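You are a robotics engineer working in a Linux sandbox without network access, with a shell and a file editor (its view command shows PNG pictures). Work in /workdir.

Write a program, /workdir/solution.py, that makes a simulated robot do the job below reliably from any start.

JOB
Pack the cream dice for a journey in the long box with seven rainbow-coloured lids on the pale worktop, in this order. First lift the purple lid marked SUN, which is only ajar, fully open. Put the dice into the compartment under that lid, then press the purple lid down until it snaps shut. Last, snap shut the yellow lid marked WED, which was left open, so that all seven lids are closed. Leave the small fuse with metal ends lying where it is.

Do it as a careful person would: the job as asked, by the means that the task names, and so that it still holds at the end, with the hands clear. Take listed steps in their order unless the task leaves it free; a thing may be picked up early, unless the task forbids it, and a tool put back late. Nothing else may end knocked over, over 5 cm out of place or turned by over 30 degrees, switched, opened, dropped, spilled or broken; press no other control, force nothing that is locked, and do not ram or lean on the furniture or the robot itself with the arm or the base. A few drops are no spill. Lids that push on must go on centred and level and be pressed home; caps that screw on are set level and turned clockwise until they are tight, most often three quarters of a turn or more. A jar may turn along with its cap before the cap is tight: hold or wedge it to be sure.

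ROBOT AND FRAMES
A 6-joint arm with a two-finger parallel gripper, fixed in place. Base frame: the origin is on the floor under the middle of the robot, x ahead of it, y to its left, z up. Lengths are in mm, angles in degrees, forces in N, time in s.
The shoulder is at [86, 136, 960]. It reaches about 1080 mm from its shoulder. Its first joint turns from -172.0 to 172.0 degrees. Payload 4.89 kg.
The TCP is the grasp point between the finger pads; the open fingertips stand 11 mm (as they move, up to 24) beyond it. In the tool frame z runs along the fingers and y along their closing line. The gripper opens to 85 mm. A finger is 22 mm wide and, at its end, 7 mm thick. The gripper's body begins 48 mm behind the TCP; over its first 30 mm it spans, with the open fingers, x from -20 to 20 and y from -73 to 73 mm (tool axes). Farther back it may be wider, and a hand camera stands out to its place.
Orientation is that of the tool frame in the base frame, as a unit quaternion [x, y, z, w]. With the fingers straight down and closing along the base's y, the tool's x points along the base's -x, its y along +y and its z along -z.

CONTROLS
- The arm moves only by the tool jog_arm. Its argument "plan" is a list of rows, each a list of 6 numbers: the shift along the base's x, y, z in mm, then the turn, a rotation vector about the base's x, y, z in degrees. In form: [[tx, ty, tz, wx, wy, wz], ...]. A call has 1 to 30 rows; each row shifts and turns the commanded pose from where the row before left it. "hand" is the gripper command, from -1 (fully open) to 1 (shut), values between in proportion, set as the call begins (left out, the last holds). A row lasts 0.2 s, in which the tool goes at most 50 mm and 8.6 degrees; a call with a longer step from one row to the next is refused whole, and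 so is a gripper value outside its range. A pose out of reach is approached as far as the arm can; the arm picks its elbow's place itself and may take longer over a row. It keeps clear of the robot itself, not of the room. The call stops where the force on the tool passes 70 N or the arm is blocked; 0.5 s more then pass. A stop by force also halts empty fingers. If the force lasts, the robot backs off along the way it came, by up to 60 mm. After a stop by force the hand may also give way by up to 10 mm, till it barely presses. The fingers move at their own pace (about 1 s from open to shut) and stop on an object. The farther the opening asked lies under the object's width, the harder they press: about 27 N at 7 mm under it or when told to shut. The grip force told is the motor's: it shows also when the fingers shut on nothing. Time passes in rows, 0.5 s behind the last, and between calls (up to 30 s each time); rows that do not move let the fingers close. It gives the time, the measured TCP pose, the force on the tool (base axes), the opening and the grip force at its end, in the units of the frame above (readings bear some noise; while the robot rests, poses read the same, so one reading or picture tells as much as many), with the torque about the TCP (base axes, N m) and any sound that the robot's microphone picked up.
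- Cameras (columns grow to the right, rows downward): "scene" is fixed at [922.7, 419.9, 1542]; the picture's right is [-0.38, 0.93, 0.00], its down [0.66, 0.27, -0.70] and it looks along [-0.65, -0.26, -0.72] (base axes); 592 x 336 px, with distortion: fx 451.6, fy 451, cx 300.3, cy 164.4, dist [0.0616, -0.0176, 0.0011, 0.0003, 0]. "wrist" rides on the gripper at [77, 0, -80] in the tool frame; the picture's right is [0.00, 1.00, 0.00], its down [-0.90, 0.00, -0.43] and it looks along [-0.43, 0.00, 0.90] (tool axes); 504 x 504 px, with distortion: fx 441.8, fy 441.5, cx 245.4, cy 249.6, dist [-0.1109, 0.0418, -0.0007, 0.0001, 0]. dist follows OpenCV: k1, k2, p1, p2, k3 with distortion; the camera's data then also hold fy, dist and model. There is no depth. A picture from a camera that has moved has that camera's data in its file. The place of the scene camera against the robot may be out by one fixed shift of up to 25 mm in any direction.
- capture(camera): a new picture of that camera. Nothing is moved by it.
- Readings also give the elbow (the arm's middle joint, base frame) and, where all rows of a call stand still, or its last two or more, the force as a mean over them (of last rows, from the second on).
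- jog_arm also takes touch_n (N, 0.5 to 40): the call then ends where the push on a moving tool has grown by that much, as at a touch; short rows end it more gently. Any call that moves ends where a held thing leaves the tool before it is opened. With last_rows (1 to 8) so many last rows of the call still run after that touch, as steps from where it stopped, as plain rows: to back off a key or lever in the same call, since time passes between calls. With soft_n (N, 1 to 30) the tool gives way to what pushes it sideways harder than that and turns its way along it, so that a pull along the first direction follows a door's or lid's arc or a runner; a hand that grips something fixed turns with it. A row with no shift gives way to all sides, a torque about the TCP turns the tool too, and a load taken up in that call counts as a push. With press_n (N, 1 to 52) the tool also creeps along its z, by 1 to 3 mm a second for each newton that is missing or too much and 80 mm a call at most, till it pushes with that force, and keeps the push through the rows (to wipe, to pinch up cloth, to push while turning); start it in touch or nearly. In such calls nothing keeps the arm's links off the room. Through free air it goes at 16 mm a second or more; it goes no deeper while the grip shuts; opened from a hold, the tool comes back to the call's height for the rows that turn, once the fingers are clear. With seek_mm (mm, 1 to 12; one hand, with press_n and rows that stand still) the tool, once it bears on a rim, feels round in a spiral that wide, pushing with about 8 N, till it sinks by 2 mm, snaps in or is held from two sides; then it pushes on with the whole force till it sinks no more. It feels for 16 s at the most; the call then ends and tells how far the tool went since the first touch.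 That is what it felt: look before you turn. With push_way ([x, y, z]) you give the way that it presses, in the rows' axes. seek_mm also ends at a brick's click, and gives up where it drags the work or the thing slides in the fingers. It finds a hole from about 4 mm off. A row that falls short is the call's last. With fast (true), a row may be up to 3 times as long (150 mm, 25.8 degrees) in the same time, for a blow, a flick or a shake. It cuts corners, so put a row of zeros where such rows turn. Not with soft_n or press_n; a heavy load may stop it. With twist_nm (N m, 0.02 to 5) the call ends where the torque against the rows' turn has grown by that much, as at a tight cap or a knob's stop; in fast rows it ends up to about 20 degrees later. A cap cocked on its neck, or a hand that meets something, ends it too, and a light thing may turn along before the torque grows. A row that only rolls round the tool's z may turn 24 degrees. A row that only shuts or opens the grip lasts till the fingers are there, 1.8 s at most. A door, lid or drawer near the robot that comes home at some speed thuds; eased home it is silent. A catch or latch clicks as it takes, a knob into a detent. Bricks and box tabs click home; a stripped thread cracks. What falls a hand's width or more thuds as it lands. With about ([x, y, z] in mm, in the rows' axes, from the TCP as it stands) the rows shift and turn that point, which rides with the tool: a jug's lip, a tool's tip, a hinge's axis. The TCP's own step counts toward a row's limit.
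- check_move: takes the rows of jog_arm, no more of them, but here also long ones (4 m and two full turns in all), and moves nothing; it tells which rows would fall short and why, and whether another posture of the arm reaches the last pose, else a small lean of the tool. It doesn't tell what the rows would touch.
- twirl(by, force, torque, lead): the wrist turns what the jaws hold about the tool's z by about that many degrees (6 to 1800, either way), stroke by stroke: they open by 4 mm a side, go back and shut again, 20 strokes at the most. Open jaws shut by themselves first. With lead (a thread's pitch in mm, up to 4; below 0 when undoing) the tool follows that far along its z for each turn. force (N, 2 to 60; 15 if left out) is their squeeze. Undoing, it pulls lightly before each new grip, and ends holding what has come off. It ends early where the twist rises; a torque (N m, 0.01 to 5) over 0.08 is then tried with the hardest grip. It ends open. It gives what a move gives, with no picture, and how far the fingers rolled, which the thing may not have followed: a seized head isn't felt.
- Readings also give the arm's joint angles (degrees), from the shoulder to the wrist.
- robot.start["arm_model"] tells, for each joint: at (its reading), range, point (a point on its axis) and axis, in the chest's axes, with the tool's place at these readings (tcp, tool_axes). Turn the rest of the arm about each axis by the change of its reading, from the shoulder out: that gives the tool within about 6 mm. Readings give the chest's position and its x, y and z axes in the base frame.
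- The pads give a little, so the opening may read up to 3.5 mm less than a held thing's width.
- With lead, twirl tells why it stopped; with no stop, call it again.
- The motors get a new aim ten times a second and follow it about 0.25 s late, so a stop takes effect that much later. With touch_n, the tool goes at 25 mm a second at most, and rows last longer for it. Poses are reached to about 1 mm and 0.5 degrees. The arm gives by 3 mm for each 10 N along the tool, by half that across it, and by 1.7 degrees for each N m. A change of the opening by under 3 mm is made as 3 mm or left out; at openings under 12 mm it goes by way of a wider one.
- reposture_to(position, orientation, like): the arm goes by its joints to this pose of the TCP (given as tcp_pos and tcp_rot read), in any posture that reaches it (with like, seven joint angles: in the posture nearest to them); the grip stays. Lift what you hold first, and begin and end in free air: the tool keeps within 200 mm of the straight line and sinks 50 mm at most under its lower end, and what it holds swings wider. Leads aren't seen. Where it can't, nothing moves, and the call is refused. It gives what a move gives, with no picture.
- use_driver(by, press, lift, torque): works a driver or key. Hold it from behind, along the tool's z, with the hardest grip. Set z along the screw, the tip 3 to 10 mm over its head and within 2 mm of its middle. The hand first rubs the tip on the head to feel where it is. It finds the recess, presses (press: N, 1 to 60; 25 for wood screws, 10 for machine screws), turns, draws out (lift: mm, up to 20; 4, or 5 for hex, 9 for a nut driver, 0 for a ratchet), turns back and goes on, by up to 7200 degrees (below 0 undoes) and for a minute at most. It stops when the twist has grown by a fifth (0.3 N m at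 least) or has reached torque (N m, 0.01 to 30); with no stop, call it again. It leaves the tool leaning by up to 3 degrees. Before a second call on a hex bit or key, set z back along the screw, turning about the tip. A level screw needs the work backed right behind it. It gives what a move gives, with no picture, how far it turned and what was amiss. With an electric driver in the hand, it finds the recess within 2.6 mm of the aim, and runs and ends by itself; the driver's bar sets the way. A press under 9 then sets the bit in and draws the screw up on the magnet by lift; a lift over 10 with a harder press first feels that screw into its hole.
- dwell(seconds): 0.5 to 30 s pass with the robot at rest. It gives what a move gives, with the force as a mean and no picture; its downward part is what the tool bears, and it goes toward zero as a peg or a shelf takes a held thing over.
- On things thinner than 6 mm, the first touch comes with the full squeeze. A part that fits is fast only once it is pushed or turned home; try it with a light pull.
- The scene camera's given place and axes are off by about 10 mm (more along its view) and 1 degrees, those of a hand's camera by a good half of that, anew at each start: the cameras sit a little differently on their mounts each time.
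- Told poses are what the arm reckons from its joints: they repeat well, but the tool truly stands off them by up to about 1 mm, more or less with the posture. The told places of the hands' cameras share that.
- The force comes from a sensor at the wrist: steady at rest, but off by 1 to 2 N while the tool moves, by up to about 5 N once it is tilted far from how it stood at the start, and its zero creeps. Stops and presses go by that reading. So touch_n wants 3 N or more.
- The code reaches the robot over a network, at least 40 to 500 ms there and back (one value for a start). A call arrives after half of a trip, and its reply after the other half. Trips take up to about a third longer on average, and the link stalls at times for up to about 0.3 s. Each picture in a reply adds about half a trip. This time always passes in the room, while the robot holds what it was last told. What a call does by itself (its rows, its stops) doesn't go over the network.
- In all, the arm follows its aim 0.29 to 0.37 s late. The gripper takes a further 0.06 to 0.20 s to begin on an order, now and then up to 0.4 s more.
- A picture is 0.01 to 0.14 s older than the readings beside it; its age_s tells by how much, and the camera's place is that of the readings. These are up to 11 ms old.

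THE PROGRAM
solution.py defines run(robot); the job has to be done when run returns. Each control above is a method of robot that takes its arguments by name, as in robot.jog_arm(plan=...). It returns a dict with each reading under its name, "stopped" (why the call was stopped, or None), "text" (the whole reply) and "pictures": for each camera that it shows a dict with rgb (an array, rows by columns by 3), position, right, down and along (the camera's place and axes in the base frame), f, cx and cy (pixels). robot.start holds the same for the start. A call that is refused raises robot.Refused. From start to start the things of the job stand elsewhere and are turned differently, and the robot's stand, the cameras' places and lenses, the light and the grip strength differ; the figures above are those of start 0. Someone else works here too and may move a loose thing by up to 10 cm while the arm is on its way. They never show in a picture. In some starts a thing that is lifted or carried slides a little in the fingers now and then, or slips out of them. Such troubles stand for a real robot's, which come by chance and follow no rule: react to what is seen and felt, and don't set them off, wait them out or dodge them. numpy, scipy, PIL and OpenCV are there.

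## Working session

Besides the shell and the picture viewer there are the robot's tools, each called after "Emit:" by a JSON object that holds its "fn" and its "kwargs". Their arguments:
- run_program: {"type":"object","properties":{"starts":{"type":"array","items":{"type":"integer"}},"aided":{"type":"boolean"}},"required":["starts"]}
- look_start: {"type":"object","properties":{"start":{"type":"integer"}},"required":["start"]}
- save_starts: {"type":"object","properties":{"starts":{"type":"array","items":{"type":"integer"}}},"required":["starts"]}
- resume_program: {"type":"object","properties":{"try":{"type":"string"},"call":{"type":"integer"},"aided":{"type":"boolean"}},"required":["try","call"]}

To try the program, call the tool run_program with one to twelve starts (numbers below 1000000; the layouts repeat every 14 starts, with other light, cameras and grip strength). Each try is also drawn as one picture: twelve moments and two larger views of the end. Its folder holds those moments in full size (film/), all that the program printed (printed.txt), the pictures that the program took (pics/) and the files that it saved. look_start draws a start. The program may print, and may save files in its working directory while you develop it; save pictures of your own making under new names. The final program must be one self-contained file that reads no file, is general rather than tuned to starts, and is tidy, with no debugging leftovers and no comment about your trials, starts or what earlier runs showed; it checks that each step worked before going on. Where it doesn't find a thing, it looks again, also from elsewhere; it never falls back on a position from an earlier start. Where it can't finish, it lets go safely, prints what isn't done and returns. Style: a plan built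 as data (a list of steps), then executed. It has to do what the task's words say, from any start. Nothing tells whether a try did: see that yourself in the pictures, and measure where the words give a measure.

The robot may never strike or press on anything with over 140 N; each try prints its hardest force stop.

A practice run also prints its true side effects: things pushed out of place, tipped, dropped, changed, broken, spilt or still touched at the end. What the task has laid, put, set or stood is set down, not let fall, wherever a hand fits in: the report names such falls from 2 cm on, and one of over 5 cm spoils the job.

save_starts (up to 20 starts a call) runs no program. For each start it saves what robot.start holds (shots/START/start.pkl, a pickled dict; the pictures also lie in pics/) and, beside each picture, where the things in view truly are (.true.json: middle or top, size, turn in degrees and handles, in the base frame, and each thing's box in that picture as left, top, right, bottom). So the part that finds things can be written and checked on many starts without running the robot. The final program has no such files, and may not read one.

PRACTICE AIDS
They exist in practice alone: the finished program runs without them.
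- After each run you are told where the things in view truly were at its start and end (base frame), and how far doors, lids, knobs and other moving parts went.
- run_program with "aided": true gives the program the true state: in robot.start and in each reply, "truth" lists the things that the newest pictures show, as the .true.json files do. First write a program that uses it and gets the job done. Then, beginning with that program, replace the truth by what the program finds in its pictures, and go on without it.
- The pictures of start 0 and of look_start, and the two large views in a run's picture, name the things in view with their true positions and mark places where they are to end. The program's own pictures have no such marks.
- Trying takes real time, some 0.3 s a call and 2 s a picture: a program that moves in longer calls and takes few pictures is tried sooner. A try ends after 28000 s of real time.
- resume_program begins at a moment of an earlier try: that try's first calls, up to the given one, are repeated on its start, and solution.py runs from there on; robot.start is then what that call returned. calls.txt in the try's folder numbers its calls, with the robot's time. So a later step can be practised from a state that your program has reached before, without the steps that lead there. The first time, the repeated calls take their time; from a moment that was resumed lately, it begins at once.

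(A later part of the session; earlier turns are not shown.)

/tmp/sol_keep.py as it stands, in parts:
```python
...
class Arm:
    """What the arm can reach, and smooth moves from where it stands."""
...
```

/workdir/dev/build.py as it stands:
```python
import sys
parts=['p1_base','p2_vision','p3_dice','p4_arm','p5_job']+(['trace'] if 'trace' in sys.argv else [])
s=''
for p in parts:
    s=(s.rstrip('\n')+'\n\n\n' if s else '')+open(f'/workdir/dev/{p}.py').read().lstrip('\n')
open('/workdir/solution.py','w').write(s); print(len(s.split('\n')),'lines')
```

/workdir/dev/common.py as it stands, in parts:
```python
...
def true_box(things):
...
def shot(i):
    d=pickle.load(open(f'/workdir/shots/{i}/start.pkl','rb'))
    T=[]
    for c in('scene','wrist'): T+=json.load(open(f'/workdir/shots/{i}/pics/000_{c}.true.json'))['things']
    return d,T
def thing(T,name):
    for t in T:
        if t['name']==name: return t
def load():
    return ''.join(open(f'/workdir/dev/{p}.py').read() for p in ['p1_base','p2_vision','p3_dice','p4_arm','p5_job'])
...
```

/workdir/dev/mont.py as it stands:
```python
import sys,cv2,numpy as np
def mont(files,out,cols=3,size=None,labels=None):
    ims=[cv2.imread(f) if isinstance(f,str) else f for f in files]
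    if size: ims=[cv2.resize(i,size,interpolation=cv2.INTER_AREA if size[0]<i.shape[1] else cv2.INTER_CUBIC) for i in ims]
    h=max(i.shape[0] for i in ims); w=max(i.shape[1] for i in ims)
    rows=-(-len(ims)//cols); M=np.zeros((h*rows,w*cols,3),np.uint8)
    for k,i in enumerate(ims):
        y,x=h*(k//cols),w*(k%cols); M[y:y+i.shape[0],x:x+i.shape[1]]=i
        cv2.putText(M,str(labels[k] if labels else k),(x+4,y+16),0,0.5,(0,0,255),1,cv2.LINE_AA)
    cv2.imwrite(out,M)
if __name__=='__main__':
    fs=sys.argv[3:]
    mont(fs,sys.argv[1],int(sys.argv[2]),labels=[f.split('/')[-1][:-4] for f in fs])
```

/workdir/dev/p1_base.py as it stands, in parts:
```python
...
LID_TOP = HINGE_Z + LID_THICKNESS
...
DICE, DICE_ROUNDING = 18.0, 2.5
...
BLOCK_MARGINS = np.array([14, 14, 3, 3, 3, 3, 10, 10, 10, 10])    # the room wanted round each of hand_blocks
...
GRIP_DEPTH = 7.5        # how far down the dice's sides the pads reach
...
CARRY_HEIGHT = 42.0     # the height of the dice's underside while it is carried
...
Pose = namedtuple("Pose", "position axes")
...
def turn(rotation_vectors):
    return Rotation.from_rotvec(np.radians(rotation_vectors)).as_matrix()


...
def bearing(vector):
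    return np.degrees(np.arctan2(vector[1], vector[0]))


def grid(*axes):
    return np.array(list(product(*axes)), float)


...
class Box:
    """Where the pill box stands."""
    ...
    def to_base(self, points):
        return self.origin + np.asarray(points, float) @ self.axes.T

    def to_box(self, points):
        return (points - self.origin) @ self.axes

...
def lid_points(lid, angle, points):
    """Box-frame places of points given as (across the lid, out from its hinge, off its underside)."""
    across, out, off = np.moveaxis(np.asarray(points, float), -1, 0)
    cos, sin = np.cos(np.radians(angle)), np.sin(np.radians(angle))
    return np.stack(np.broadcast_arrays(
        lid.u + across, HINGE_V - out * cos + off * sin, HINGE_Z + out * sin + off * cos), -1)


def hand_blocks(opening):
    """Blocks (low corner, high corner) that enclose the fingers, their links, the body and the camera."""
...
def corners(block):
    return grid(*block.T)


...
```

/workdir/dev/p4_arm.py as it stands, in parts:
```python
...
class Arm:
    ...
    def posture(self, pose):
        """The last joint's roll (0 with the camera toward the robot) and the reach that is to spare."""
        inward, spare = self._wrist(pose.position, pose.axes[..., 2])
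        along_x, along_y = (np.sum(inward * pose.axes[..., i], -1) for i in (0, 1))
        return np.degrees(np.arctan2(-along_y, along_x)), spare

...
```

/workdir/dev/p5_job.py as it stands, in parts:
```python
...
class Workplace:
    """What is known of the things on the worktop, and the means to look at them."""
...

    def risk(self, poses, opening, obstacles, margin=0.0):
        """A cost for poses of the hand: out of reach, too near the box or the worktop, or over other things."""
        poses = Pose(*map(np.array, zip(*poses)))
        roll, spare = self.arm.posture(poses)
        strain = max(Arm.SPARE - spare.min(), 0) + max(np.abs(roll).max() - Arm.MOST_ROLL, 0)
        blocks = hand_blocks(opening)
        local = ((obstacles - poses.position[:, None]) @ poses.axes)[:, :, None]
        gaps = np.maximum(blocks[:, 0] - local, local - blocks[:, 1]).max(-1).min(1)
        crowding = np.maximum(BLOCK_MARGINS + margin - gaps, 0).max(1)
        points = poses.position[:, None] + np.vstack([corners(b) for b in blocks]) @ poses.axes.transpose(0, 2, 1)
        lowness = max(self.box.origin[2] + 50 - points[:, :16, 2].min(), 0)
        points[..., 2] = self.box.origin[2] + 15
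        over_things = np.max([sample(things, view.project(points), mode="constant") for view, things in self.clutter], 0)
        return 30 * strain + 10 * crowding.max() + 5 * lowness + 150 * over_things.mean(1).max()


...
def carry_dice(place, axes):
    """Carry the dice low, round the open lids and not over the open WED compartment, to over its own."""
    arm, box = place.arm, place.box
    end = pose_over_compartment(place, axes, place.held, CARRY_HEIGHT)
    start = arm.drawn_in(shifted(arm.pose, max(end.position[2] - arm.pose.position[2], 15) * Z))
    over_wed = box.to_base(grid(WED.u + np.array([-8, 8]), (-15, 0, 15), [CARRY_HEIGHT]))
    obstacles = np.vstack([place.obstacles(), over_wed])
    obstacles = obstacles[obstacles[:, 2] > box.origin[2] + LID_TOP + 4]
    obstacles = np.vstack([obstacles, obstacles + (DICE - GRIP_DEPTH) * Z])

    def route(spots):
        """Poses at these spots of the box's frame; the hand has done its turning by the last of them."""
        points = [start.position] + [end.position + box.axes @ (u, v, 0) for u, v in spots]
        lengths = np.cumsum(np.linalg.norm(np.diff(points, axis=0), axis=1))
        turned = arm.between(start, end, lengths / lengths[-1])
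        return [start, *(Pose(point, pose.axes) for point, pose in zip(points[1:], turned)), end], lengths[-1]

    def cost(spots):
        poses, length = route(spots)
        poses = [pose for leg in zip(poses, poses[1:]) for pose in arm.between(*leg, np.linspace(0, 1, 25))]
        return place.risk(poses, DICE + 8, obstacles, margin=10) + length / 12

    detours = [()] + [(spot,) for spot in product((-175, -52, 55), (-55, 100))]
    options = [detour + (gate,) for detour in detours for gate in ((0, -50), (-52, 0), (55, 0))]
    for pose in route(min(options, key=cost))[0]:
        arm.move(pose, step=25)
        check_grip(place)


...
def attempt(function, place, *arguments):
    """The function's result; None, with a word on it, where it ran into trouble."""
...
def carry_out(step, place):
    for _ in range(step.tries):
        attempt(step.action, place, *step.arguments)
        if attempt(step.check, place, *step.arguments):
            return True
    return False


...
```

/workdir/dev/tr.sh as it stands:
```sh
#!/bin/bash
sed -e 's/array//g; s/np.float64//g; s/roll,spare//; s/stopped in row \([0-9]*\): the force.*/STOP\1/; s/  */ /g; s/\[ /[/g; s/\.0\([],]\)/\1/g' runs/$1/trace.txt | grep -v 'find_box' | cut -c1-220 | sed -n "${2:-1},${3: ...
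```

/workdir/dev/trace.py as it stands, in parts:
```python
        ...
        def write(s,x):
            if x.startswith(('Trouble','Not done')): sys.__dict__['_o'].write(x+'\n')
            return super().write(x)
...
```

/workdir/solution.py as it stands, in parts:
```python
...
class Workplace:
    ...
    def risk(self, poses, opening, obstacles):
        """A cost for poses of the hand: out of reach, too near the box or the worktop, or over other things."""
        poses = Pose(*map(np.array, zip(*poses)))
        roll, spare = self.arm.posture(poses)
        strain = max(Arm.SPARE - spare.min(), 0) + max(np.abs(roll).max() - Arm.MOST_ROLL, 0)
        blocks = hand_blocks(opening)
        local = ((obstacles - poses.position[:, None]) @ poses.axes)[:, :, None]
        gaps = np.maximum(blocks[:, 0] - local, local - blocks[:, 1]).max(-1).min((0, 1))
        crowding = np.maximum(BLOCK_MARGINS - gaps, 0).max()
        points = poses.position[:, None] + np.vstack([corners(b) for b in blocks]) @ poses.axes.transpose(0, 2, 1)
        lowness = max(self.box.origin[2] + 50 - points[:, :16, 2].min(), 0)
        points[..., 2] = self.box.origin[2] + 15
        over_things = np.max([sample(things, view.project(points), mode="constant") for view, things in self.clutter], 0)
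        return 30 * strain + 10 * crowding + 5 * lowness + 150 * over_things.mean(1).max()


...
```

```bash
cd /workdir && cat > dev/kin.py <<'E'
"""Kinematic dry run: true vision, geometric clearance of the whole trajectory."""
from common import *
exec(load())
import io,contextlib
np.set_printoptions(precision=0, suppress=True, linewidth=170)
LAY=pickle.load(open('/workdir/dev/layouts.pkl','rb'))
SP=[(270,570),(320,570),(320,620),(320,670),(370,620),(270,620),(370,620),(320,620),(370,670),(270,670),(370,670),(320,670),(370,620),(370,620)]
def cuboid(c,sx,sy,top,st=12): return grid(c[0]+np.linspace(-sx/2,sx/2,max(2,int(sx/st))),c[1]+np.linspace(-sy/2,sy/2,max(2,int(sy/st))),np.arange(top,910,-14))
def furniture(i):
    s=np.array(SP[i],float)
    pts=[cuboid(s+(150,130),129,165,1133),cuboid(s+(150,22),24,50,1110),cuboid(s+(-25,110),50,78,1135),cuboid(s+(630,100),160,160,1138)]
    return np.vstack(pts)
class Fake:
    class Refused(Exception): pass
    def __init__(s,d): s.start=d; s.p=np.array(d['tcp_pos'],float); s.R=Rotation.from_quat(d['tcp_rot']).as_matrix(); s.w=85; s.log=[]; s.n=0
    def jog_arm(s,plan,hand=None,touch_n=None):
        s.n+=1
        if hand is not None:
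            s.w=(1-hand)/2*85
            if W['gripping'] and s.w<18: s.w=18
        for r in np.array(plan):
            assert np.linalg.norm(r[:3])<=50 and np.linalg.norm(r[3:])<=8.6,r
            k=max(1,int(np.linalg.norm(r[:3])/6))
            for _ in range(k):
                s.p=s.p+r[:3]/k; s.R=turn(r[3:]/k)@s.R
                s.log.append((s.p,s.R,s.w,W['phase'],dict(W['ang']),W['place'].held))
        return dict(tcp_pos=s.p,tcp_rot=Rotation.from_matrix(s.R).as_quat(),gripper_width=s.w,stopped=None)
W={}
class FV:
    def project(s,p): return np.zeros(p.shape[:-1]+(2,))
def phase(name):
    f=globals()[name]
    def g(*a,**k):
        old=W['phase']; W['phase']=name+(':'+a[1].name if name in('open_lid','shut_lid') else '')
        r=f(*a,**k)
        if name=='open_lid': W['ang'][a[1]]=125
        if name=='shut_lid': W['ang'][a[1]]=0
        W['phase']=old; return r
    globals()[name]=g
for n in('open_lid','shut_lid','pick_dice','carry_dice','lower_dice'): phase(n)
Workplace.see=lambda s:FV()
Workplace.box_in=lambda s,*a,**k:W['box']
Workplace.check_box=lambda s,*a:None
Workplace.box_hints=lambda s:[W['box']]
Workplace.dice_guesses=lambda s,v:[W['dice']]
def fit_dice(*a,**k): W['gripping']=True; return W['dice'],1
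def dice_likeness(*a): return [1]
def fit_packed_dice(v,b): W['gripping']=False; return Pose(b.to_base((0,0,13)),np.eye(3)),1
def lid_angle(v,b,l): return W['ang'][l]
def lid_gap(*a): return 0
def clutter(*a): return np.zeros((2,2))
def calibrate(v,b): return np.zeros(6),W['box'],0
def find_box(*a): return None,0
FV.cast=np.ones(3)
_ch=choose_hold
def choose_hold(*a):
    r=_ch(*a); W['hold']=r; return r
PLAN=[s._replace(action=globals()[s.action.__name__]) for s in PLAN]
def trial(i,box,dice,furn=True):
    d,_=shot(i); rb=Fake(d); W.update(box=box,dice=dice,ang={SUN:35,WED:110},phase='look',gripping=False)
    place=W['place']=Workplace(rb); buf=io.StringIO()
    with contextlib.redirect_stdout(buf):
        ok=all(carry_out(st,place) for st in PLAN); attempt(withdraw,place)
    res={}; F=furniture(i)
    def note(k,v): res[k]=min(res.get(k,1e9),v)
    for p,R,w,ph,ang,held in rb.log:
        pose=Pose(p,R); roll,spare=place.arm.posture(pose); note('spare',spare); note('roll',175-abs(roll))
        wr=p-242*R[:,2]-place.arm.base; note('body',np.hypot(wr[0]+97,wr[1]-94)-333 if bearing(wr)>40 and p[2]>1000 else 99)
        bl=hand_blocks(w)
        if held is not None and ph!='pick_dice': bl=np.concatenate([bl,[[held-9,held+9]]])
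        def gap(pts,b=bl):
            l=((pts-p)@R)[:,None]; return np.maximum(b[:,0]-l,l-b[:,1]).max(-1).min()
        if p[2]<1100:
            for lid in(SUN,WED):
                if ph.endswith(lid.name) or ang[lid]==0: continue
                note('lid@'+ph[:5],gap(box.to_base(lid_points(lid,ang[lid],grid(np.linspace(-12,12,7),np.linspace(4,45,11),[0,2.7])))))
            note('ground',min((p+corners(b)@R.T)[:,2].min() for b in bl[:10])-910)
        if furn and p[2]<1200:
            near=F[np.linalg.norm(F-p,axis=1)<260]
            if len(near): note('furn@'+ph[:5],gap(near))
    lim=dict(spare=3,roll=5,body=0,ground=8)
    bad={k:round(v) for k,v in res.items() if v<lim.get(k,6 if k.startswith('lid') else 15)}
    return ok,bad,buf.getvalue().strip().split('\n')[:1],rb.n
if __name__=='__main__':
    mode=sys.argv[1]; rng=np.random.default_rng(int(sys.argv[2]) if len(sys.argv)>2 else 0)
    for i in range(14):
        T=[t for t in LAY[i].values() if isinstance(t,dict)]; box=Box(*true_box(T)); t=thing(T,'wooden dice'); c=np.array(t['centre'],float); yaw=t['yaw']
        if mode=='rand':
            mid=box.to_base((-78,0,0)); y=rng.uniform(0,360); o=mid+turn(Z*y)@X*78; box=Box(*o,y); yaw=rng.uniform(0,90)
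            while True:
                q=np.array([rng.uniform(-330,150),rng.uniform(-200,200),9]); c=box.to_base(q)
                r=np.hypot(c[0]-60,c[1])
                if max(abs(q[0]+78)-91,abs(q[1]-12)-34)>32 and 380<r<900 and c[1]<SP[i][1]-50: break
        ok,bad,out,n=trial(i,box,Pose(c,turn(Z*yaw)),mode!='rand')
        print(i,ok,n,'hold',W.get('hold'),bad,out if out!=[''] else '',(box.parameters,box.to_box(c)[:2]) if bad and mode=='rand' else '')
E
time python3 dev/kin.py lay
```

```text
0 True 53 hold [90.  0. -0.] {'lid@look': 3}  
1 True 53 hold [270.   0.  -0.] {'lid@look': 3}  
2 True 52 hold [270.   0.  -0.] {'lid@look': 3}  
3 True 52 hold [270.   0.   0.] {'lid@look': 3}  
4 True 53 hold [270.   0.   0.] {'lid@look': 3, 'furn@carry': -3}  
5 True 53 hold [270.   0.  -0.] {'lid@look': 3}  
6 True 53 hold [270.   0.  -0.] {'lid@look': 3}  
7 True 53 hold [270.   0.  -0.] {'lid@look': 3}  
8 True 53 hold [90.  0.  0.] {'lid@look': 3}  
9 True 52 hold [270.   0.  -0.] {'lid@look': 3}  
10 True 53 hold [90.  0.  0.] {'lid@look': 3}  
11 True 53 hold [270.   0. -30.] {'lid@look': 4}  
12 True 54 hold [ 90.   0. -12.] {'lid@look': 3}  
13 True 54 hold [270.   0.   0.] {'lid@look': 3}  
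real	0m32.519s
user	0m32.371s
sys	0m0.184s
```

```bash
cd /workdir && cat > dev/t11.py <<'E'
import sys; sys.argv=['x']
from kin import *
import kin
for i in range(14):
    T=[t for t in LAY[i].values() if isinstance(t,dict)]; box=Box(*true_box(T)); t=thing(T,'wooden dice'); c=np.array(t['centre'],float); yaw=t['yaw']
    ways=[]
    mv=Arm.move
    def mv2(s,pose,*a,**k):
        if W['phase']=='carry_dice': ways.append(np.r_[box.to_box(pose.position)[:2],s.posture(pose)[0]])
        return mv(s,pose,*a,**k)
    Arm.move=mv2
    trial(i,box,Pose(c,turn(Z*yaw)),False); Arm.move=mv
    print(i,*ways)
E
python3 dev/t11.py
```

```text
0 [-220.   72.  -11.] [-175.  -58.   10.] [  0. -53.  61.] [ 0. -3. 65.]
1 [-220. -174.   13.] [ -0. -53.  -9.] [-0. -3. -9.]
2 [-258. -157.   13.] [ -0. -53. -18.] [ -0.  -3. -17.]
3 [ -78. -296.   21.] [ -0. -53.  35.] [-0. -3. 33.]
4 [-214.  234.   -0.] [ 55.  97. -65.] [ 55.  -3. -89.] [ -0.  -3. -89.]
5 [-115. -338.   42.] [ -0. -53.  -8.] [ 0. -3. -7.]
6 [-292.   70.   27.] [-175.  -58.  -34.] [  0. -53. -84.] [  0.  -3. -80.]
7 [-193.   80.  -21.] [-175.  -58.  -35.] [ -0. -53. -52.] [ -0.  -3. -49.]
8 [123. 235. -32.] [55. -3.  1.] [-0. -3. -3.]
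9 [ -59. -138.  -48.] [  0. -53. -38.] [  0.  -3. -35.]
10 [-214.  323.  -13.] [-175.  -58.   27.] [ -0. -53.  64.] [ 0. -3. 67.]
11 [-213.  -64.  -45.] [ -0. -61. -57.] [  0. -11. -54.]
12 [-356.  233.  -10.] [-52. 100.  46.] [-52.   0.  55.] [-0.  0. 57.]
13 [-177.   67.  -94.] [-175.  -58.  -77.] [  0. -53. -52.] [  0.  -3. -49.]
```

```bash
cd /workdir && python3 - <<'E'
p='dev/p5_job.py'; s=open(p).read()
s=s.replace('''    over_wed = box.to_base(grid(WED.u + np.array([-8, 8]), (-15, 0, 15), [CARRY_HEIGHT]))
    obstacles = np.vstack([place.obstacles(), over_wed])
    obstacles = obstacles[obstacles[:, 2] > box.origin[2] + LID_TOP + 4]
    obstacles = np.vstack([obstacles, obstacles + (DICE - GRIP_DEPTH) * Z])
''','''    over_wed = box.to_base(grid(WED.u + np.array([-8, 8]), (-15, 0, 15), [CARRY_HEIGHT + DICE / 2]))
    obstacles = np.vstack([place.obstacles(), over_wed])
''')
s=s.replace("place.risk(poses, DICE + 8, obstacles, margin=10) + length / 12","place.risk(poses, DICE + 4, obstacles, margin=8) + length / 8")
s=s.replace('''        blocks = hand_blocks(opening)
        local''','''        blocks, margins = hand_blocks(opening), BLOCK_MARGINS
        if self.held is not None:
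            blocks, margins = np.vstack([blocks, [(self.held - DICE / 2, self.held + DICE / 2)]]), np.append(margins, 3)
        local''')
s=s.replace('''.max(-1).min(1)
        crowding = np.maximum(BLOCK_MARGINS + margin - gaps, 0).max(1)''','''.max(-1).min((0, 1))
        crowding = np.maximum(margins + margin - gaps, 0).max()''').replace("10 * crowding.max()","10 * crowding")
open(p,'w').write(s)
E
grep -n "choose_hold" dev/p5_job.py; python3 dev/t11.py
```

```text
278:def choose_hold(place, pitches):
297:    heading, tilt, pitch = choose_hold(place, np.arange(-36, 37, 6))
404:    heading, tilt, pitch = choose_hold(place, [np.degrees(np.arcsin(place.picked_from.axes[2, 0]))])
0 [-220.   72.  -11.] [-52.  97.  45.] [-52.  -3.  63.] [ 0. -3. 65.]
1 [-220. -174.   13.] [ -0. -53.  -9.] [-0. -3. -9.]
2 [-258. -157.   13.] [ -0. -53. -18.] [ -0.  -3. -17.]
3 [ -78. -296.   21.] [ -0. -53.  35.] [-0. -3. 33.]
4 [-214.  234.   -0.] [-52.  97. -59.] [-52.  -3. -89.] [ -0.  -3. -89.]
5 [-115. -338.   42.] [ -0. -53.  -8.] [ 0. -3. -7.]
6 [-292.   70.   27.] [-52.  97. -43.] [-52.  -3. -79.] [  0.  -3. -80.]
7 [-193.   80.  -21.] [-52.  97. -36.] [-52.  -3. -46.] [ -0.  -3. -49.]
8 [123. 235. -32.] [55. -3.  1.] [-0. -3. -3.]
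9 [ -59. -138.  -48.] [  0. -53. -38.] [  0.  -3. -35.]
10 [-214.  323.  -13.] [-52.  97.  47.] [-52.  -3.  66.] [ 0. -3. 67.]
11 [-213.  -64.  -45.] [ -0. -61. -57.] [  0. -11. -54.]
12 [-356.  233.  -10.] [-52. 100.  46.] [-52.   0.  55.] [-0.  0. 57.]
13 [-177.   67.  -94.] [-175.  -58.  -77.] [  0. -53. -52.] [  0.  -3. -49.]
```

```bash
cd /workdir && python3 - <<'E'
p='dev/p5_job.py'; s=open(p).read()
s=s.replace("def risk(self, poses, opening, obstacles, margin=0.0):","def risk(self, poses, opening, obstacles, carrying=False):")
s=s.replace('''        if self.held is not None:
            blocks, margins = np.vstack([blocks, [(self.held - DICE / 2, self.held + DICE / 2)]]), np.append(margins, 3)
''','''        if carrying:
            blocks = np.vstack([blocks, [(self.held - DICE / 2, self.held + DICE / 2)]])
            margins = np.append(margins, 3) + 8
''').replace("np.maximum(margins + margin - gaps, 0)","np.maximum(margins - gaps, 0)").replace("obstacles, margin=8)","obstacles, carrying=True)")
open(p,'w').write(s)
E
(python3 dev/kin.py lay | sed "s/'lid@look': [34],* *//" > /tmp/a.txt &) ; python3 dev/kin.py rand 1 | sed "s/'lid@look': [34],* *//" | grep -v "{} " ; sleep 3; grep -v "{} " /tmp/a.txt;  (python3 dev/kin.py rand 2 | sed "s/'lid@look': [34],* *//" > /tmp/a.txt &) ; python3 dev/kin.py rand 3 | sed "s/'lid@look': [34],* *//" | grep -v "{} " ; sleep 3; grep -v "{} " /tmp/a.txt
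```

```text
13 True 53 hold [90.  0.  0.] {'spare': 0, }  (array([665., 461., 910., 140.]), array([-119.,  -79.]))
```

```bash
cd /workdir && python3 dev/build.py trace
```

```text
1190 lines
```

Emit:
{"fn": "run_program", "kwargs": {"starts": [0,8,11], "aided": true}}

```text
start 0: the program ran to its end; ended at 191 s after 89 calls; force stops 0; side effects: none; picture: runs/011_start0/film.png
truly, at the start (base frame, mm): morning pill box Sunday lid middle [562.0, 406.0, 947.0], turned to 35.0 degrees (shut 0.0, open 125.0); wooden dice middle [371.0, 277.0, 919.0], turned -56.0 degrees; pill box top [565.0, 404.0, 912.0], turned 51.0 degrees; morning pill box Wednesday lid middle [477.0, 341.0, 954.0], turned to 110.0 degrees (shut 0.0, open 125.0); morning pill box Monday lid middle [468.0, 281.0, 934.0], turned to -0.0 degrees (shut 0.0, open 125.0); morning pill box Tuesday lid middle [484.0, 302.0, 934.0], turned to -0.0 degrees (shut 0.0, open 125.0); morning pill box Thursday lid middle [517.0, 342.0, 934.0], turned to -0.0 degrees (shut 0.0, open 125.0); morning pill box middle [516.0, 343.0, 921.0], turned 51.0 degrees; morning pill box Friday lid middle [533.0, 363.0, 934.0], turned to -0.0 degrees (shut 0.0, open 125.0); morning pill box Saturday lid middle [549.0, 383.0, 934.0], turned to -0.0 degrees (shut 0.0, open 125.0)
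truly, at the end (base frame, mm): morning pill box Sunday lid middle [564.0, 405.0, 934.0], turned to -0.0 degrees (shut 0.0, open 125.0); wooden dice middle [563.0, 403.0, 923.0], turned -41.0 degrees; pill box top [563.0, 405.0, 912.0], turned 52.0 degrees; morning pill box Wednesday lid middle [500.0, 323.0, 934.0], turned to -0.0 degrees (shut 0.0, open 125.0); morning pill box Thursday lid middle [516.0, 343.0, 934.0], turned to -0.0 degrees (shut 0.0, open 125.0); morning pill box Friday lid middle [532.0, 364.0, 934.0], turned to -0.0 degrees (shut 0.0, open 125.0); morning pill box Tuesday lid middle [484.0, 302.0, 934.0], turned to -0.0 degrees (shut 0.0, open 125.0); morning pill box Saturday lid middle [548.0, 384.0, 934.0], turned to -0.0 degrees (shut 0.0, open 125.0); morning pill box Monday lid middle [468.0, 282.0, 934.0], turned to -0.0 degrees (shut 0.0, open 125.0); morning pill box middle [515.0, 344.0, 921.0], turned 52.0 degrees; thirteen amp fuse middle [420.0, 480.0, 913.0], turned -90.0 degrees; filter jug funnel middle [420.0, 700.0, 1065.0], turned -90.0 degrees; filter jug middle [420.0, 672.0, 985.0], turned -90.0 degrees; washing-up sponge middle [270.0, 570.0, 926.0]
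truly, parts that move: morning pill box Sunday lid turns from 0 (shut) to 125 (open) degrees: 35 at the start, -0 to 125 on the way, -0 at the end; morning pill box Wednesday lid turns from 0 (shut) to 125 (open) degrees: 110 at the start, -0 to 110.1 on the way, -0 at the end; morning pill box Monday lid turns from 0 (shut) to 125 (open) degrees: -0 at the start, -0 to -0 on the way, -0 at the end; morning pill box Tuesday lid turns from 0 (shut) to 125 (open) degrees: -0 at the start, -0 to -0 on the way, -0 at the end; morning pill box Thursday lid turns from 0 (shut) to 125 (open) degrees: -0 at the start, -0 to -0 on the way, -0 at the end; morning pill box Friday lid turns from 0 (shut) to 125 (open) degrees: -0 at the start, -0 to -0 on the way, -0 at the end; morning pill box Saturday lid turns from 0 (shut) to 125 (open) degrees: -0 at the start, -0 to -0 on the way, -0 at the end; kitchen drawer unit top drawer slides from 0 (shut) to 500 (open) mm: 0 at the start, 0 to 0 on the way, 0 at the end

start 8: the program ran to its end; ended at 154 s after 92 calls; force stops 0; side effects: none; picture: runs/011_start8/film.png
truly, at the start (base frame, mm): morning pill box Sunday lid middle [626.0, 529.0, 947.0], turned to 35.0 degrees (shut 0.0, open 125.0); wooden dice middle [367.0, 490.0, 919.0], turned -13.0 degrees; pill box top [629.0, 531.0, 912.0], turned 126.0 degrees; morning pill box Wednesday lid middle [667.0, 430.0, 954.0], turned to 110.0 degrees (shut 0.0, open 125.0); thirteen amp fuse middle [520.0, 580.0, 913.0], turned -90.0 degrees; washing-up sponge middle [370.0, 670.0, 926.0]; morning pill box Saturday lid middle [645.0, 510.0, 934.0], turned to -0.0 degrees (shut 0.0, open 125.0); morning pill box Friday lid middle [660.0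, 489.0, 934.0], turned to -0.0 degrees (shut 0.0, open 125.0); morning pill box Thursday lid middle [676.0, 468.0, 934.0], turned to -0.0 degrees (shut 0.0, open 125.0); morning pill box middle [675.0, 468.0, 921.0], turned 126.0 degrees; morning pill box Tuesday lid middle [707.0, 427.0, 934.0], turned to -0.0 degrees (shut 0.0, open 125.0); morning pill box Monday lid middle [722.0, 406.0, 934.0], turned to -0.0 degrees (shut 0.0, open 125.0)
truly, at the end (base frame, mm): morning pill box Sunday lid middle [628.0, 530.0, 934.0], turned to -0.0 degrees (shut 0.0, open 125.0); pill box top [627.0, 530.0, 912.0], turned 127.0 degrees; morning pill box Wednesday lid middle [691.0, 447.0, 934.0], turned to -0.0 degrees (shut 0.0, open 125.0); morning pill box Thursday lid middle [675.0, 468.0, 934.0], turned to -0.0 degrees (shut 0.0, open 125.0); morning pill box Friday lid middle [659.0, 489.0, 934.0], turned to -0.0 degrees (shut 0.0, open 125.0); morning pill box Saturday lid middle [644.0, 510.0, 934.0], turned to -0.0 degrees (shut 0.0, open 125.0); morning pill box Tuesday lid middle [706.0, 426.0, 934.0], turned to -0.0 degrees (shut 0.0, open 125.0); morning pill box Monday lid middle [722.0, 406.0, 934.0], turned to -0.0 degrees (shut 0.0, open 125.0); morning pill box middle [674.0, 468.0, 921.0], turned 127.0 degrees; thirteen amp fuse middle [520.0, 580.0, 913.0], turned -90.0 degrees; filter jug funnel middle [520.0, 800.0, 1065.0], turned -90.0 degrees; filter jug middle [520.0, 772.0, 985.0], turned -90.0 degrees; washing-up sponge middle [370.0, 670.0, 926.0]
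truly, parts that move: morning pill box Sunday lid turns from 0 (shut) to 125 (open) degrees: 35 at the start, -0 to 125 on the way, -0 at the end; morning pill box Wednesday lid turns from 0 (shut) to 125 (open) degrees: 110 at the start, -0 to 110.1 on the way, -0 at the end; morning pill box Saturday lid turns from 0 (shut) to 125 (open) degrees: -0 at the start, -0 to -0 on the way, -0 at the end; morning pill box Friday lid turns from 0 (shut) to 125 (open) degrees: -0 at the start, -0 to -0 on the way, -0 at the end; morning pill box Thursday lid turns from 0 (shut) to 125 (open) degrees: -0 at the start, -0 to -0 on the way, -0 at the end; morning pill box Tuesday lid turns from 0 (shut) to 125 (open) degrees: -0 at the start, -0 to -0 on the way, -0 at the end; morning pill box Monday lid turns from 0 (shut) to 125 (open) degrees: -0 at the start, -0 to -0 on the way, -0 at the end; kitchen drawer unit top drawer slides from 0 (shut) to 500 (open) mm: 0 at the start, 0 to 0 on the way, 0 at the end

start 11: the program ran to its end; ended at 150 s after 87 calls; force stops 0; side effects: none; picture: runs/011_start11/film.png
truly, at the start (base frame, mm): morning pill box Sunday lid middle [804.0, 610.0, 947.0], turned to 35.0 degrees (shut 0.0, open 125.0); wooden dice middle [585.0, 579.0, 919.0], turned 170.0 degrees; pill box top [803.0, 607.0, 912.0], turned -8.0 degrees; morning pill box Wednesday lid middle [704.0, 649.0, 954.0], turned to 110.0 degrees (shut 0.0, open 125.0)
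truly, at the end (base frame, mm): morning pill box Sunday lid middle [804.0, 606.0, 934.0], turned to -0.0 degrees (shut 0.0, open 125.0); pill box top [804.0, 607.0, 912.0], turned -7.0 degrees; morning pill box Wednesday lid middle [701.0, 620.0, 934.0], turned to -0.0 degrees (shut 0.0, open 125.0); morning pill box Tuesday lid middle [675.0, 623.0, 934.0], turned to -0.0 degrees (shut 0.0, open 125.0); morning pill box Monday lid middle [649.0, 626.0, 934.0], turned to -0.0 degrees (shut 0.0, open 125.0); morning pill box Thursday lid middle [726.0, 616.0, 934.0], turned to -0.0 degrees (shut 0.0, open 125.0); morning pill box Friday lid middle [752.0, 613.0, 934.0], turned to -0.0 degrees (shut 0.0, open 125.0); morning pill box middle [726.0, 617.0, 921.0], turned -7.0 degrees; morning pill box Saturday lid middle [778.0, 610.0, 934.0], turned to -0.0 degrees (shut 0.0, open 125.0); filter jug funnel middle [470.0, 800.0, 1065.0], turned -90.0 degrees; thirteen amp fuse middle [470.0, 580.0, 913.0], turned -90.0 degrees; filter jug middle [470.0, 772.0, 985.0], turned -90.0 degrees; kettle middle [946.0, 792.0, 1024.0], turned 110.0 degrees; kettle base middle [956.0, 763.0, 921.0], turned 110.0 degrees; washing-up sponge middle [320.0, 670.0, 926.0]
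truly, parts that move: morning pill box Sunday lid turns from 0 (shut) to 125 (open) degrees: 35 at the start, -0 to 125 on the way, -0 at the end; morning pill box Wednesday lid turns from 0 (shut) to 125 (open) degrees: 110 at the start, -0 to 110.1 on the way, -0 at the end; morning pill box Monday lid turns from 0 (shut) to 125 (open) degrees: -0 at the start, -0 to -0 on the way, -0 at the end; morning pill box Tuesday lid turns from 0 (shut) to 125 (open) degrees: -0 at the start, -0 to -0 on the way, -0 at the end; morning pill box Thursday lid turns from 0 (shut) to 125 (open) degrees: -0 at the start, -0 to -0 on the way, -0 at the end; morning pill box Friday lid turns from 0 (shut) to 125 (open) degrees: -0 at the start, -0 to -0 on the way, -0 at the end; morning pill box Saturday lid turns from 0 (shut) to 125 (open) degrees: -0 at the start, -0 to -0 on the way, -0 at the end
```

```bash
cd /workdir; dev/tr.sh 011_start0 6 90 | cut -c1-200; for s in 8 11; do echo == $s; cat runs/011_start$s/printed.txt | head -5; dev/tr.sh 011_start$s | grep -v " pic " | cut -c1-160; done
```

```text
 fit_box None
 pic 5 t=25.7 [482.4 349.4 1032. ] [71.1 381.6] lean 22 boxerr [-0.5 2.4 1.2 -0.7] dice ([371, 277, 919], ([-220.1, 72.1, 9. ]), None) [35, 110]
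 pic 6 t=30.4 [521. 356. 1032.1] [-0.2 252.9] lean 0 boxerr [1.4 0.8 2. -0.4] dice ([371, 277, 919], ([-220.1, 72.1, 9. ]), None) [35, 110]
 calibrate (([-5.4, -0.6, 2.4, -0.2, 0.8, -1.2]), ([563.4, 404.2, 909.8, 52.2]), (0.53))
 lid_angle ('SUN', 35.0)
 lid_angle ('WED', 109.0)
Done: find the box and its lids.
 pic 7 t=36.4 [605.1 372.7 1011.5] [53.7 168.4] lean 18 boxerr [-0.5 1.3 -0.2 0.9] dice ([371, 277, 919], ([-220.1, 72.1, 9. ]), None) [35, 110]
 pic 8 t=41.4 [593.7 379.6 968.1] [54.5 191.9] lean 18 boxerr [-1.1 0.8 -0.2 1. ] dice ([371, 277, 919], ([-220.1, 72.1, 9. ]), None) [35, 110]
 move 22 touch 15 [543.4 418.5 982.8] err [0.4 -0.7 1. ] F [-0.2, -0.7, 0] w 0.0 []
 pic 9 t=55.3 [542.5 374. 1031.1] [-40.6 231.7] lean 0 boxerr [-1.5 -1.1 -0.2 0.2] dice ([371, 277, 919], ([-219.4, 73. , 9. ]), None) [125, 110]
 pic 10 t=59.9 [539.1 382.4 1029.7] [40.4 229.2] lean 0 boxerr [-0.6 0.8 -0.2 0.8] dice ([371, 277, 919], ([-219.4, 73. , 9. ]), None) [125, 110]
 lid_angle ('SUN', 123.0)
Done: lift the SUN lid fully open.
 find_dice [(([368.8, 281.2, 918.8]), 0.61), (([515.3, -404.5, 918.8]), 0.44), (([516.9, -403.1, 918.8]), 0.44)]
 pic 11 t=65.8 [333. 264.9 1194.2] [-0.2 241.5] lean 10 boxerr [-1. 0.6 -0.2 0.8] dice ([371, 277, 919], ([-219.4, 73. , 9. ]), None) [125, 110]
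 find_dice [(([370.2, 277. , 918.8]), 0.92), (([370.4, 276.8, 918.8]), 0.92), (([546.8, 266.5, 918.8]), 0.2)]
 pic 12 t=69.9 [379.6 207.7 1193.5] [-59.5 248.9] lean 8 boxerr [-1. 0.6 -0.2 0.8] dice ([371, 277, 919], ([-219.4, 73. , 9. ]), None) [125, 110]
 fit_dice [370. 276.6 918.8] 34 1.0
 choose_hold [90. 0. 0.]
 pic 13 t=79.2 [370.1 276.8 1019.2] [79.4 396.3] lean 0 boxerr [-1. 0.6 -0.2 0.8] dice ([371, 277, 919], ([-219.4, 73. , 9. ]), None) [125, 110]
 fit_dice [370.1 276.6 918.8] 35 1.07
 pic 14 t=83.2 [370.4 277.1 965.7] [77.3 432.2] lean 0 boxerr [-1. 0.6 -0.2 0.8] dice ([371, 277, 919], ([-219.4, 73. , 9. ]), None) [125, 110]
 fit_dice [370.5 276.6 918.8] 37 1.07
 pic 15 t=85.8 [369.9 276.8 943.8] [76.3 446.4] lean 0 boxerr [-1. 0.6 -0.2 0.8] dice ([371, 277, 919], ([-219.4, 73. , 9. ]), None) [125, 110]
 fit_dice [370.2 276.8 918.8] 35 1.16
 choose_hold [90. 0. -0.4]
 pic 16 t=98.4 [564.7 402.5 986.3] [63.7 221.4] lean 0 boxerr [-1. 0.6 -0.2 0.8] dice ([565, 403, 961], ([-0.8, -2.7, 51. ]), ([0.1, 0.6, 25.3])) [125, 110]
 pic 17 t=100.5 [565.8 403.3 975.4] [64. 226.3] lean 1 boxerr [-0.7 0.3 -0.2 0.8] dice ([567, 403, 951], ([0.4, -4.3, 41. ]), ([-0.8, 0.5, 24.4])) [125, 110]
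 move 7 touch 3 [564.5 403. 960.6] err [-0.4 0.1 0.2] F [0.1, 0, 0.2] w 18.0 []
 pic 18 t=114.5 [541.6 375.3 1030.5] [-40.5 232. ] lean 0 boxerr [-1. 0.2 -0.2 0.8] dice ([563, 403, 923], ([-2. , -1.1, 13. ]), None) [125, 110]
 pic 19 t=119.0 [538.7 382.6 1030.1] [40.4 229.1] lean 0 boxerr [-0.7 1.2 -0.2 0.9] dice ([563, 403, 923], ([-2. , -1.1, 13. ]), None) [125, 110]
 lid_angle ('SUN', 124.0)
 fit_dice [561.3 402.7 923.2] 50 1.41
Done: put the dice into the SUN compartment.
 pic 20 t=122.5 [514.2 442. 1028.8] [66.8 205.8] lean 6 boxerr [-1. 0.9 -0.2 0.8] dice ([563, 403, 923], ([-2. , -1.1, 13. ]), None) [125, 110]
 pic 21 t=127.3 [512.2 444.4 983. ] [67.1 228.2] lean 6 boxerr [-0.2 0.2 -0.2 0.9] dice ([563, 403, 923], ([-2. , -1.1, 13. ]), None) [125, 110]
 move 26 touch 15 [569. 401.3 967. ] err [0.3 -0. 0.4] F [-0.1, -0.4, -0.2] w 0.0 []
 move 8 touch 12 [569.4 400.8 960.5] err [-0.2 0.1 9.1] F [0.6, -0.2, 1.4] w 0.0 ["STOP8
 pic 22 t=144.6 [543.3 375.8 1030.9] [-40. 228.6] lean 0 boxerr [-0. 0.3 -0.2 1. ] dice ([563, 403, 923], ([-2.1, -1.1, 13. ]), None) [-0, 110.1]
 pic 23 t=149.2 [538.5 382.4 1030.7] [40.4 231. ] lean 1 boxerr [-0.6 0.5 -0.2 0.8] dice ([563, 403, 923], ([-2.1, -1.1, 13. ]), None) [-0, 110.1]
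 lid_angle ('SUN', 2.0)
 lid_gap ('SUN', 0.83)
Done: snap the SUN lid shut.
 pic 24 t=152.3 [459.2 352.7 1034.9] [61.1 287. ] lean 6 boxerr [-1. 0.6 -0.2 0.8] dice ([563, 403, 923], ([-2.1, -1.1, 13. ]), None) [-0, 110.1]
 pic 25 t=157.2 [456.1 356.2 991.2] [62.2 313.6] lean 6 boxerr [0.1 1.7 -0.2 0.8] dice ([563, 403, 923], ([-2.1, -1.1, 13. ]), None) [-0, 110.1]
 move 23 touch 15 [505.4 319. 966.2] err [0.3 -0.4 -0.4] F [0.2, 0, 0.1] w 0.0 []
 move 8 touch 12 [505.6 319. 960.2] err [-0.4 0.2 8.8] F [0, 0.5, 1.5] w 0.0 ["STOP8
 pic 26 t=173.9 [513.1 339.5 1030.1] [-40.2 269.6] lean 0 boxerr [0.3 1.7 -0.2 0.9] dice ([563, 403, 923], ([-2.1, -1.1, 13. ]), None) [-0, -0]
 pic 27 t=178.6 [509.2 344.7 1030.3] [40.5 268.6] lean 0 boxerr [-0.6 1.5 -0.2 0.8] dice ([563, 403, 923], ([-2.1, -1.1, 13. ]), None) [-0, -0]
 lid_angle ('WED', 0.0)
 lid_gap ('WED', -0.13)
Done: snap the WED lid shut.
 pic 28 t=183.5 [512. 338.6 1030.3] [-40.3 269.7] lean 0 boxerr [-0.8 1.3 -0.2 0.8] dice ([563, 403, 923], ([-2.1, -1.1, 13. ]), None) [-0, -0]
 pic 29 t=188.0 [509.6 345.5 1030.4] [40.5 267.5] lean 0 boxerr [-0.2 1.3 -0.2 0.8] dice ([563, 403, 923], ([-2.1, -1.1, 13. ]), None) [-0, -0]
 lid_angle ('SUN', 2.0)
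 lid_angle ('WED', 2.0)
 lid_gap ('MON', 0.35)
 lid_gap ('TUE', 0.46)
 lid_gap ('WED', 0.77)
 lid_gap ('THU', 0.88)
 lid_gap ('FRI', 0.97)
 lid_gap ('SAT', 1.02)
 lid_gap ('SUN', 0.67)
Done: have all seven lids shut.
== 8
 calibrate (([-4.6, 2.7, 9.1, -0.6, -0.2, -0.2]), ([629.8, 531.6, 910. , 125.8]), (0.47))
 lid_angle ('SUN', 35.0)
 lid_angle ('WED', 109.0)
Done: find the box and its lids.
 move 22 touch 15 [604.2 513.7 985.8] err [-0.4 0. 0.5] F [0.2, -0.8, 0.1] w 0.0 []
 lid_angle ('SUN', 124.0)
Done: lift the SUN lid fully open.
 find_dice [(([363.2, 488.1, 919. ]), 0.84), (([363.3, 488.1, 919. ]), 0.84), (([942.7, 88.9, 919. ]), 0.41)]
 find_dice [(([367.7, 489.9, 919. ]), 1.08), (([367.6, 489.9, 919. ]), 1.08), (([516. , 568.5, 919. ]), 0.24)]
 fit_dice [367.7 490. 919. ] 74 0.94
 choose_hold [90. 0. 0.]
 fit_dice [367.4 490.7 919. ] 78 1.03
 fit_dice [367.8 491.2 919. ] 74 0.93
 fit_dice [367.6 490.9 919. ] 77 1.11
 choose_hold [90. 0. -0.1]
 move 7 touch 3 [629.8 532.8 960.5] err [-0.3 0.5 -0.2] F [-1, -0.4, 1.1] w 18.0 []
 lid_angle ('SUN', 124.0)
 fit_dice [634.3 532.5 922.8] 32 1.47
Done: put the dice into the SUN compartment.
 fit_box None
 move 26 touch 15 [633.7 534.8 967.3] err [-0. 0.6 0.4] F [-1.3, -1, 0.5] w 0.0 []
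 move 8 touch 12 [634. 534.6 960.7] err [-0.6 -0.2 9.1] F [-1.4, -1.4, 1.4] w 0.0 ["STOP8
 lid_angle ('SUN', 0.0)
 lid_gap ('SUN', -0.41)
Done: snap the SUN lid shut.
 move 23 touch 15 [696.1 451.2 967.2] err [0. -0.2 0.3] F [-1.6, -0.4, 0.4] w 0.0 []
 move 8 touch 12 [696.7 451. 960.3] err [-0.2 -1. 8.7] F [-1.3, -1, 1.2] w 0.0 ["STOP8
 lid_angle ('WED', 0.0)
 lid_gap ('WED', -0.28)
Done: snap the WED lid shut.
 lid_angle ('SUN', 2.0)
 lid_angle ('WED', 1.0)
 lid_gap ('MON', -0.01)
 lid_gap ('TUE', -0.14)
 lid_gap ('WED', -0.23)
 lid_gap ('THU', -0.15)
 lid_gap ('FRI', 0.06)
 lid_gap ('SAT', 0.46)
 lid_gap ('SUN', 0.69)
Done: have all seven lids shut.
== 11
 calibrate (([-6.7, -1.3, -3.4, 0. , 0.1, 0.1]), ([803.2, 605.3, 908.7, 352.1]), (0.38))
 lid_angle ('SUN', 35.0)
 lid_angle ('WED', 109.0)
Done: find the box and its lids.
 move 22 touch 15 [802. 629.9 980.2] err [0.3 -0.3 0.3] F [-0.1, -1.2, 1.1] w 0.0 []
 lid_angle ('SUN', 123.0)
Done: lift the SUN lid fully open.
 find_dice [(([585.3, 576.4, 917.7]), 0.49), (([585.2, 576.5, 917.7]), 0.49), (([585. , 576. , 917.7]), 0.49)]
 find_dice [(([585.2, 578.4, 917.7]), 1.0), (([585.2, 578.4, 917.7]), 1.0), (([649.8, 590. , 917.7]), 0.26)]
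 fit_dice [584.7 578.4 917.7] 79 1.01
 choose_hold [270. 0. -30.]
 fit_dice [584.9 578.5 917.7] 83 1.06
 fit_dice [585.2 578.2 917.7] 82 0.97
 fit_dice [585.1 578. 917.7] 82 0.91
 choose_hold [270. 0. -30.4]
 move 7 touch 3 [802.7 596.9 961.6] err [0.8 0.6 0.1] F [-0.2, -1.6, 1.1] w 18.0 []
 lid_angle ('SUN', 123.0)
 fit_dice [804. 603.8 920.3] 77 1.36
Done: put the dice into the SUN compartment.
 fit_box None
 move 26 touch 15 [797. 590.9 967.9] err [0.8 0.3 0.2] F [0, -1, 0.8] w 0.0 []
 move 8 touch 12 [795.9 589.4 960.3] err [-0.1 -0.1 7.9] F [-0.2, -0.9, 4.1] w 0.0 ["STOP8
 lid_angle ('SUN', 2.0)
 lid_gap ('SUN', 0.35)
Done: snap the SUN lid shut.
 move 23 touch 15 [695.5 610.6 967.8] err [0.5 -0.2 0.6] F [0, -0.3, 0.2] w 0.0 []
 move 8 touch 12 [695.2 610.4 960.6] err [0.3 0.6 8.7] F [0.1, -0.2, 2.6] w 0.0 ["STOP8
 lid_angle ('WED', 0.0)
 lid_gap ('WED', -0.05)
Done: snap the WED lid shut.
 lid_angle ('SUN', 1.0)
 lid_angle ('WED', 0.0)
 lid_gap ('MON', 0.27)
 lid_gap ('TUE', 0.24)
 lid_gap ('WED', 0.22)
 lid_gap ('THU', 0.16)
 lid_gap ('FRI', 0.57)
 lid_gap ('SAT', 0.65)
 lid_gap ('SUN', 0.42)
Done: have all seven lids shut.
```

View /workdir/runs/011_start11/film.png

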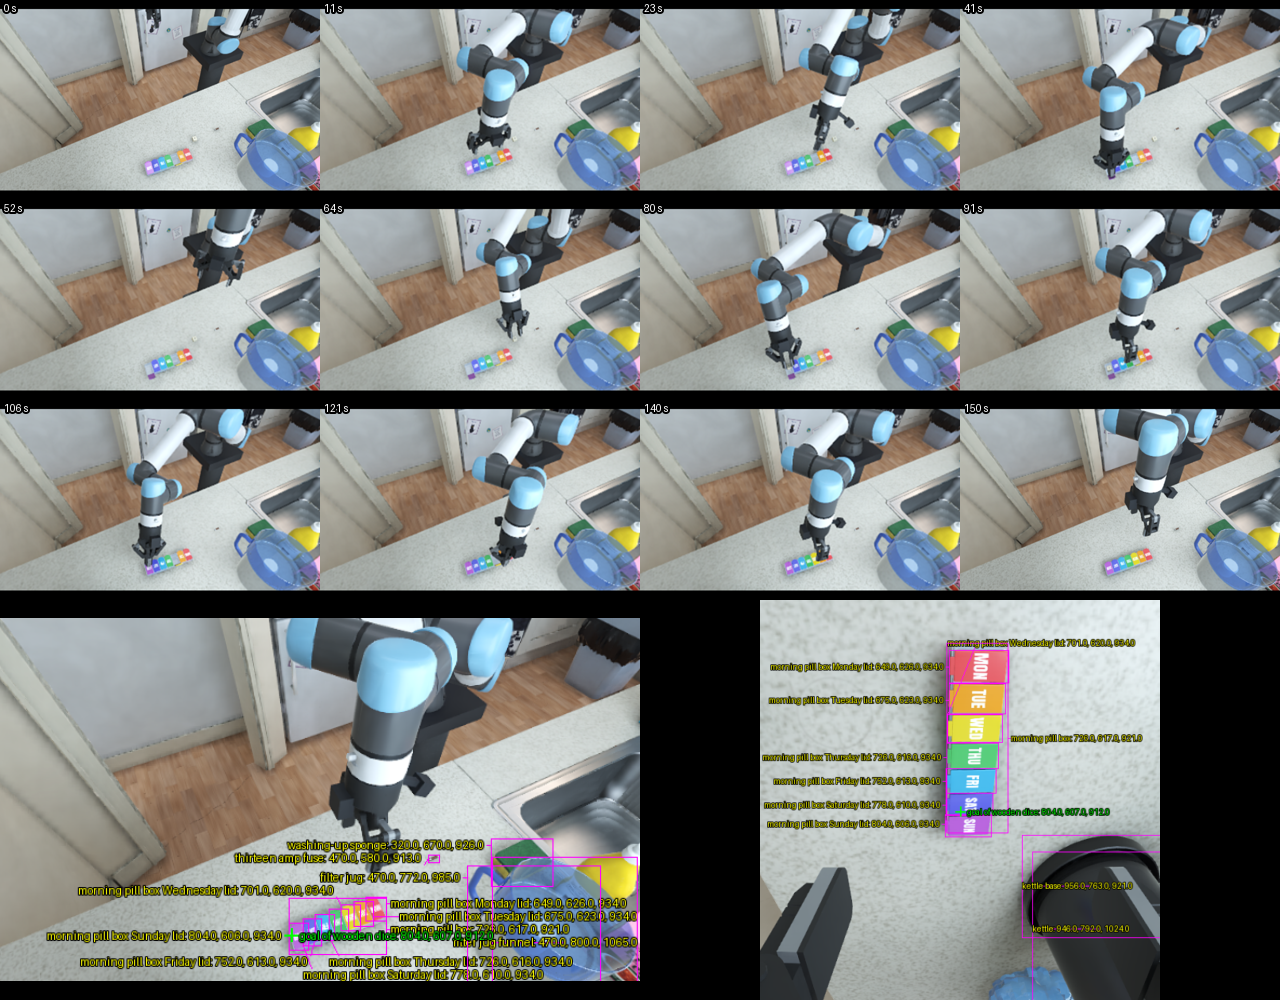

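```bash
cd /workdir && grep -h "touch 12" runs/011_start*/trace.txt | sed 's/.*w 0.0//' | cut -c1-420 | head -6; grep -h -i "sound\|click" runs/011_start*/trace.txt | wc -l
```

```text
 ["stopped in row 8: the force on the tool changed by as much as was asked; the commanded pose now lies on the row's line, as far along as the tool got"]
 ["stopped in row 8: the force on the tool changed by as much as was asked; the commanded pose now lies on the row's line, as far along as the tool got"]
 ["stopped in row 8: the force on the tool changed by as much as was asked; the commanded pose now lies on the row's line, as far along as the tool got"]
 ["stopped in row 8: the force on the tool changed by as much as was asked; the commanded pose now lies on the row's line, as far along as the tool got"]
 ["stopped in row 8: the force on the tool changed by as much as was asked; the commanded pose now lies on the row's line, as far along as the tool got"]
 ["stopped in row 8: the force on the tool changed by as much as was asked; the commanded pose now lies on the row's line, as far along as the tool got"]
0
```

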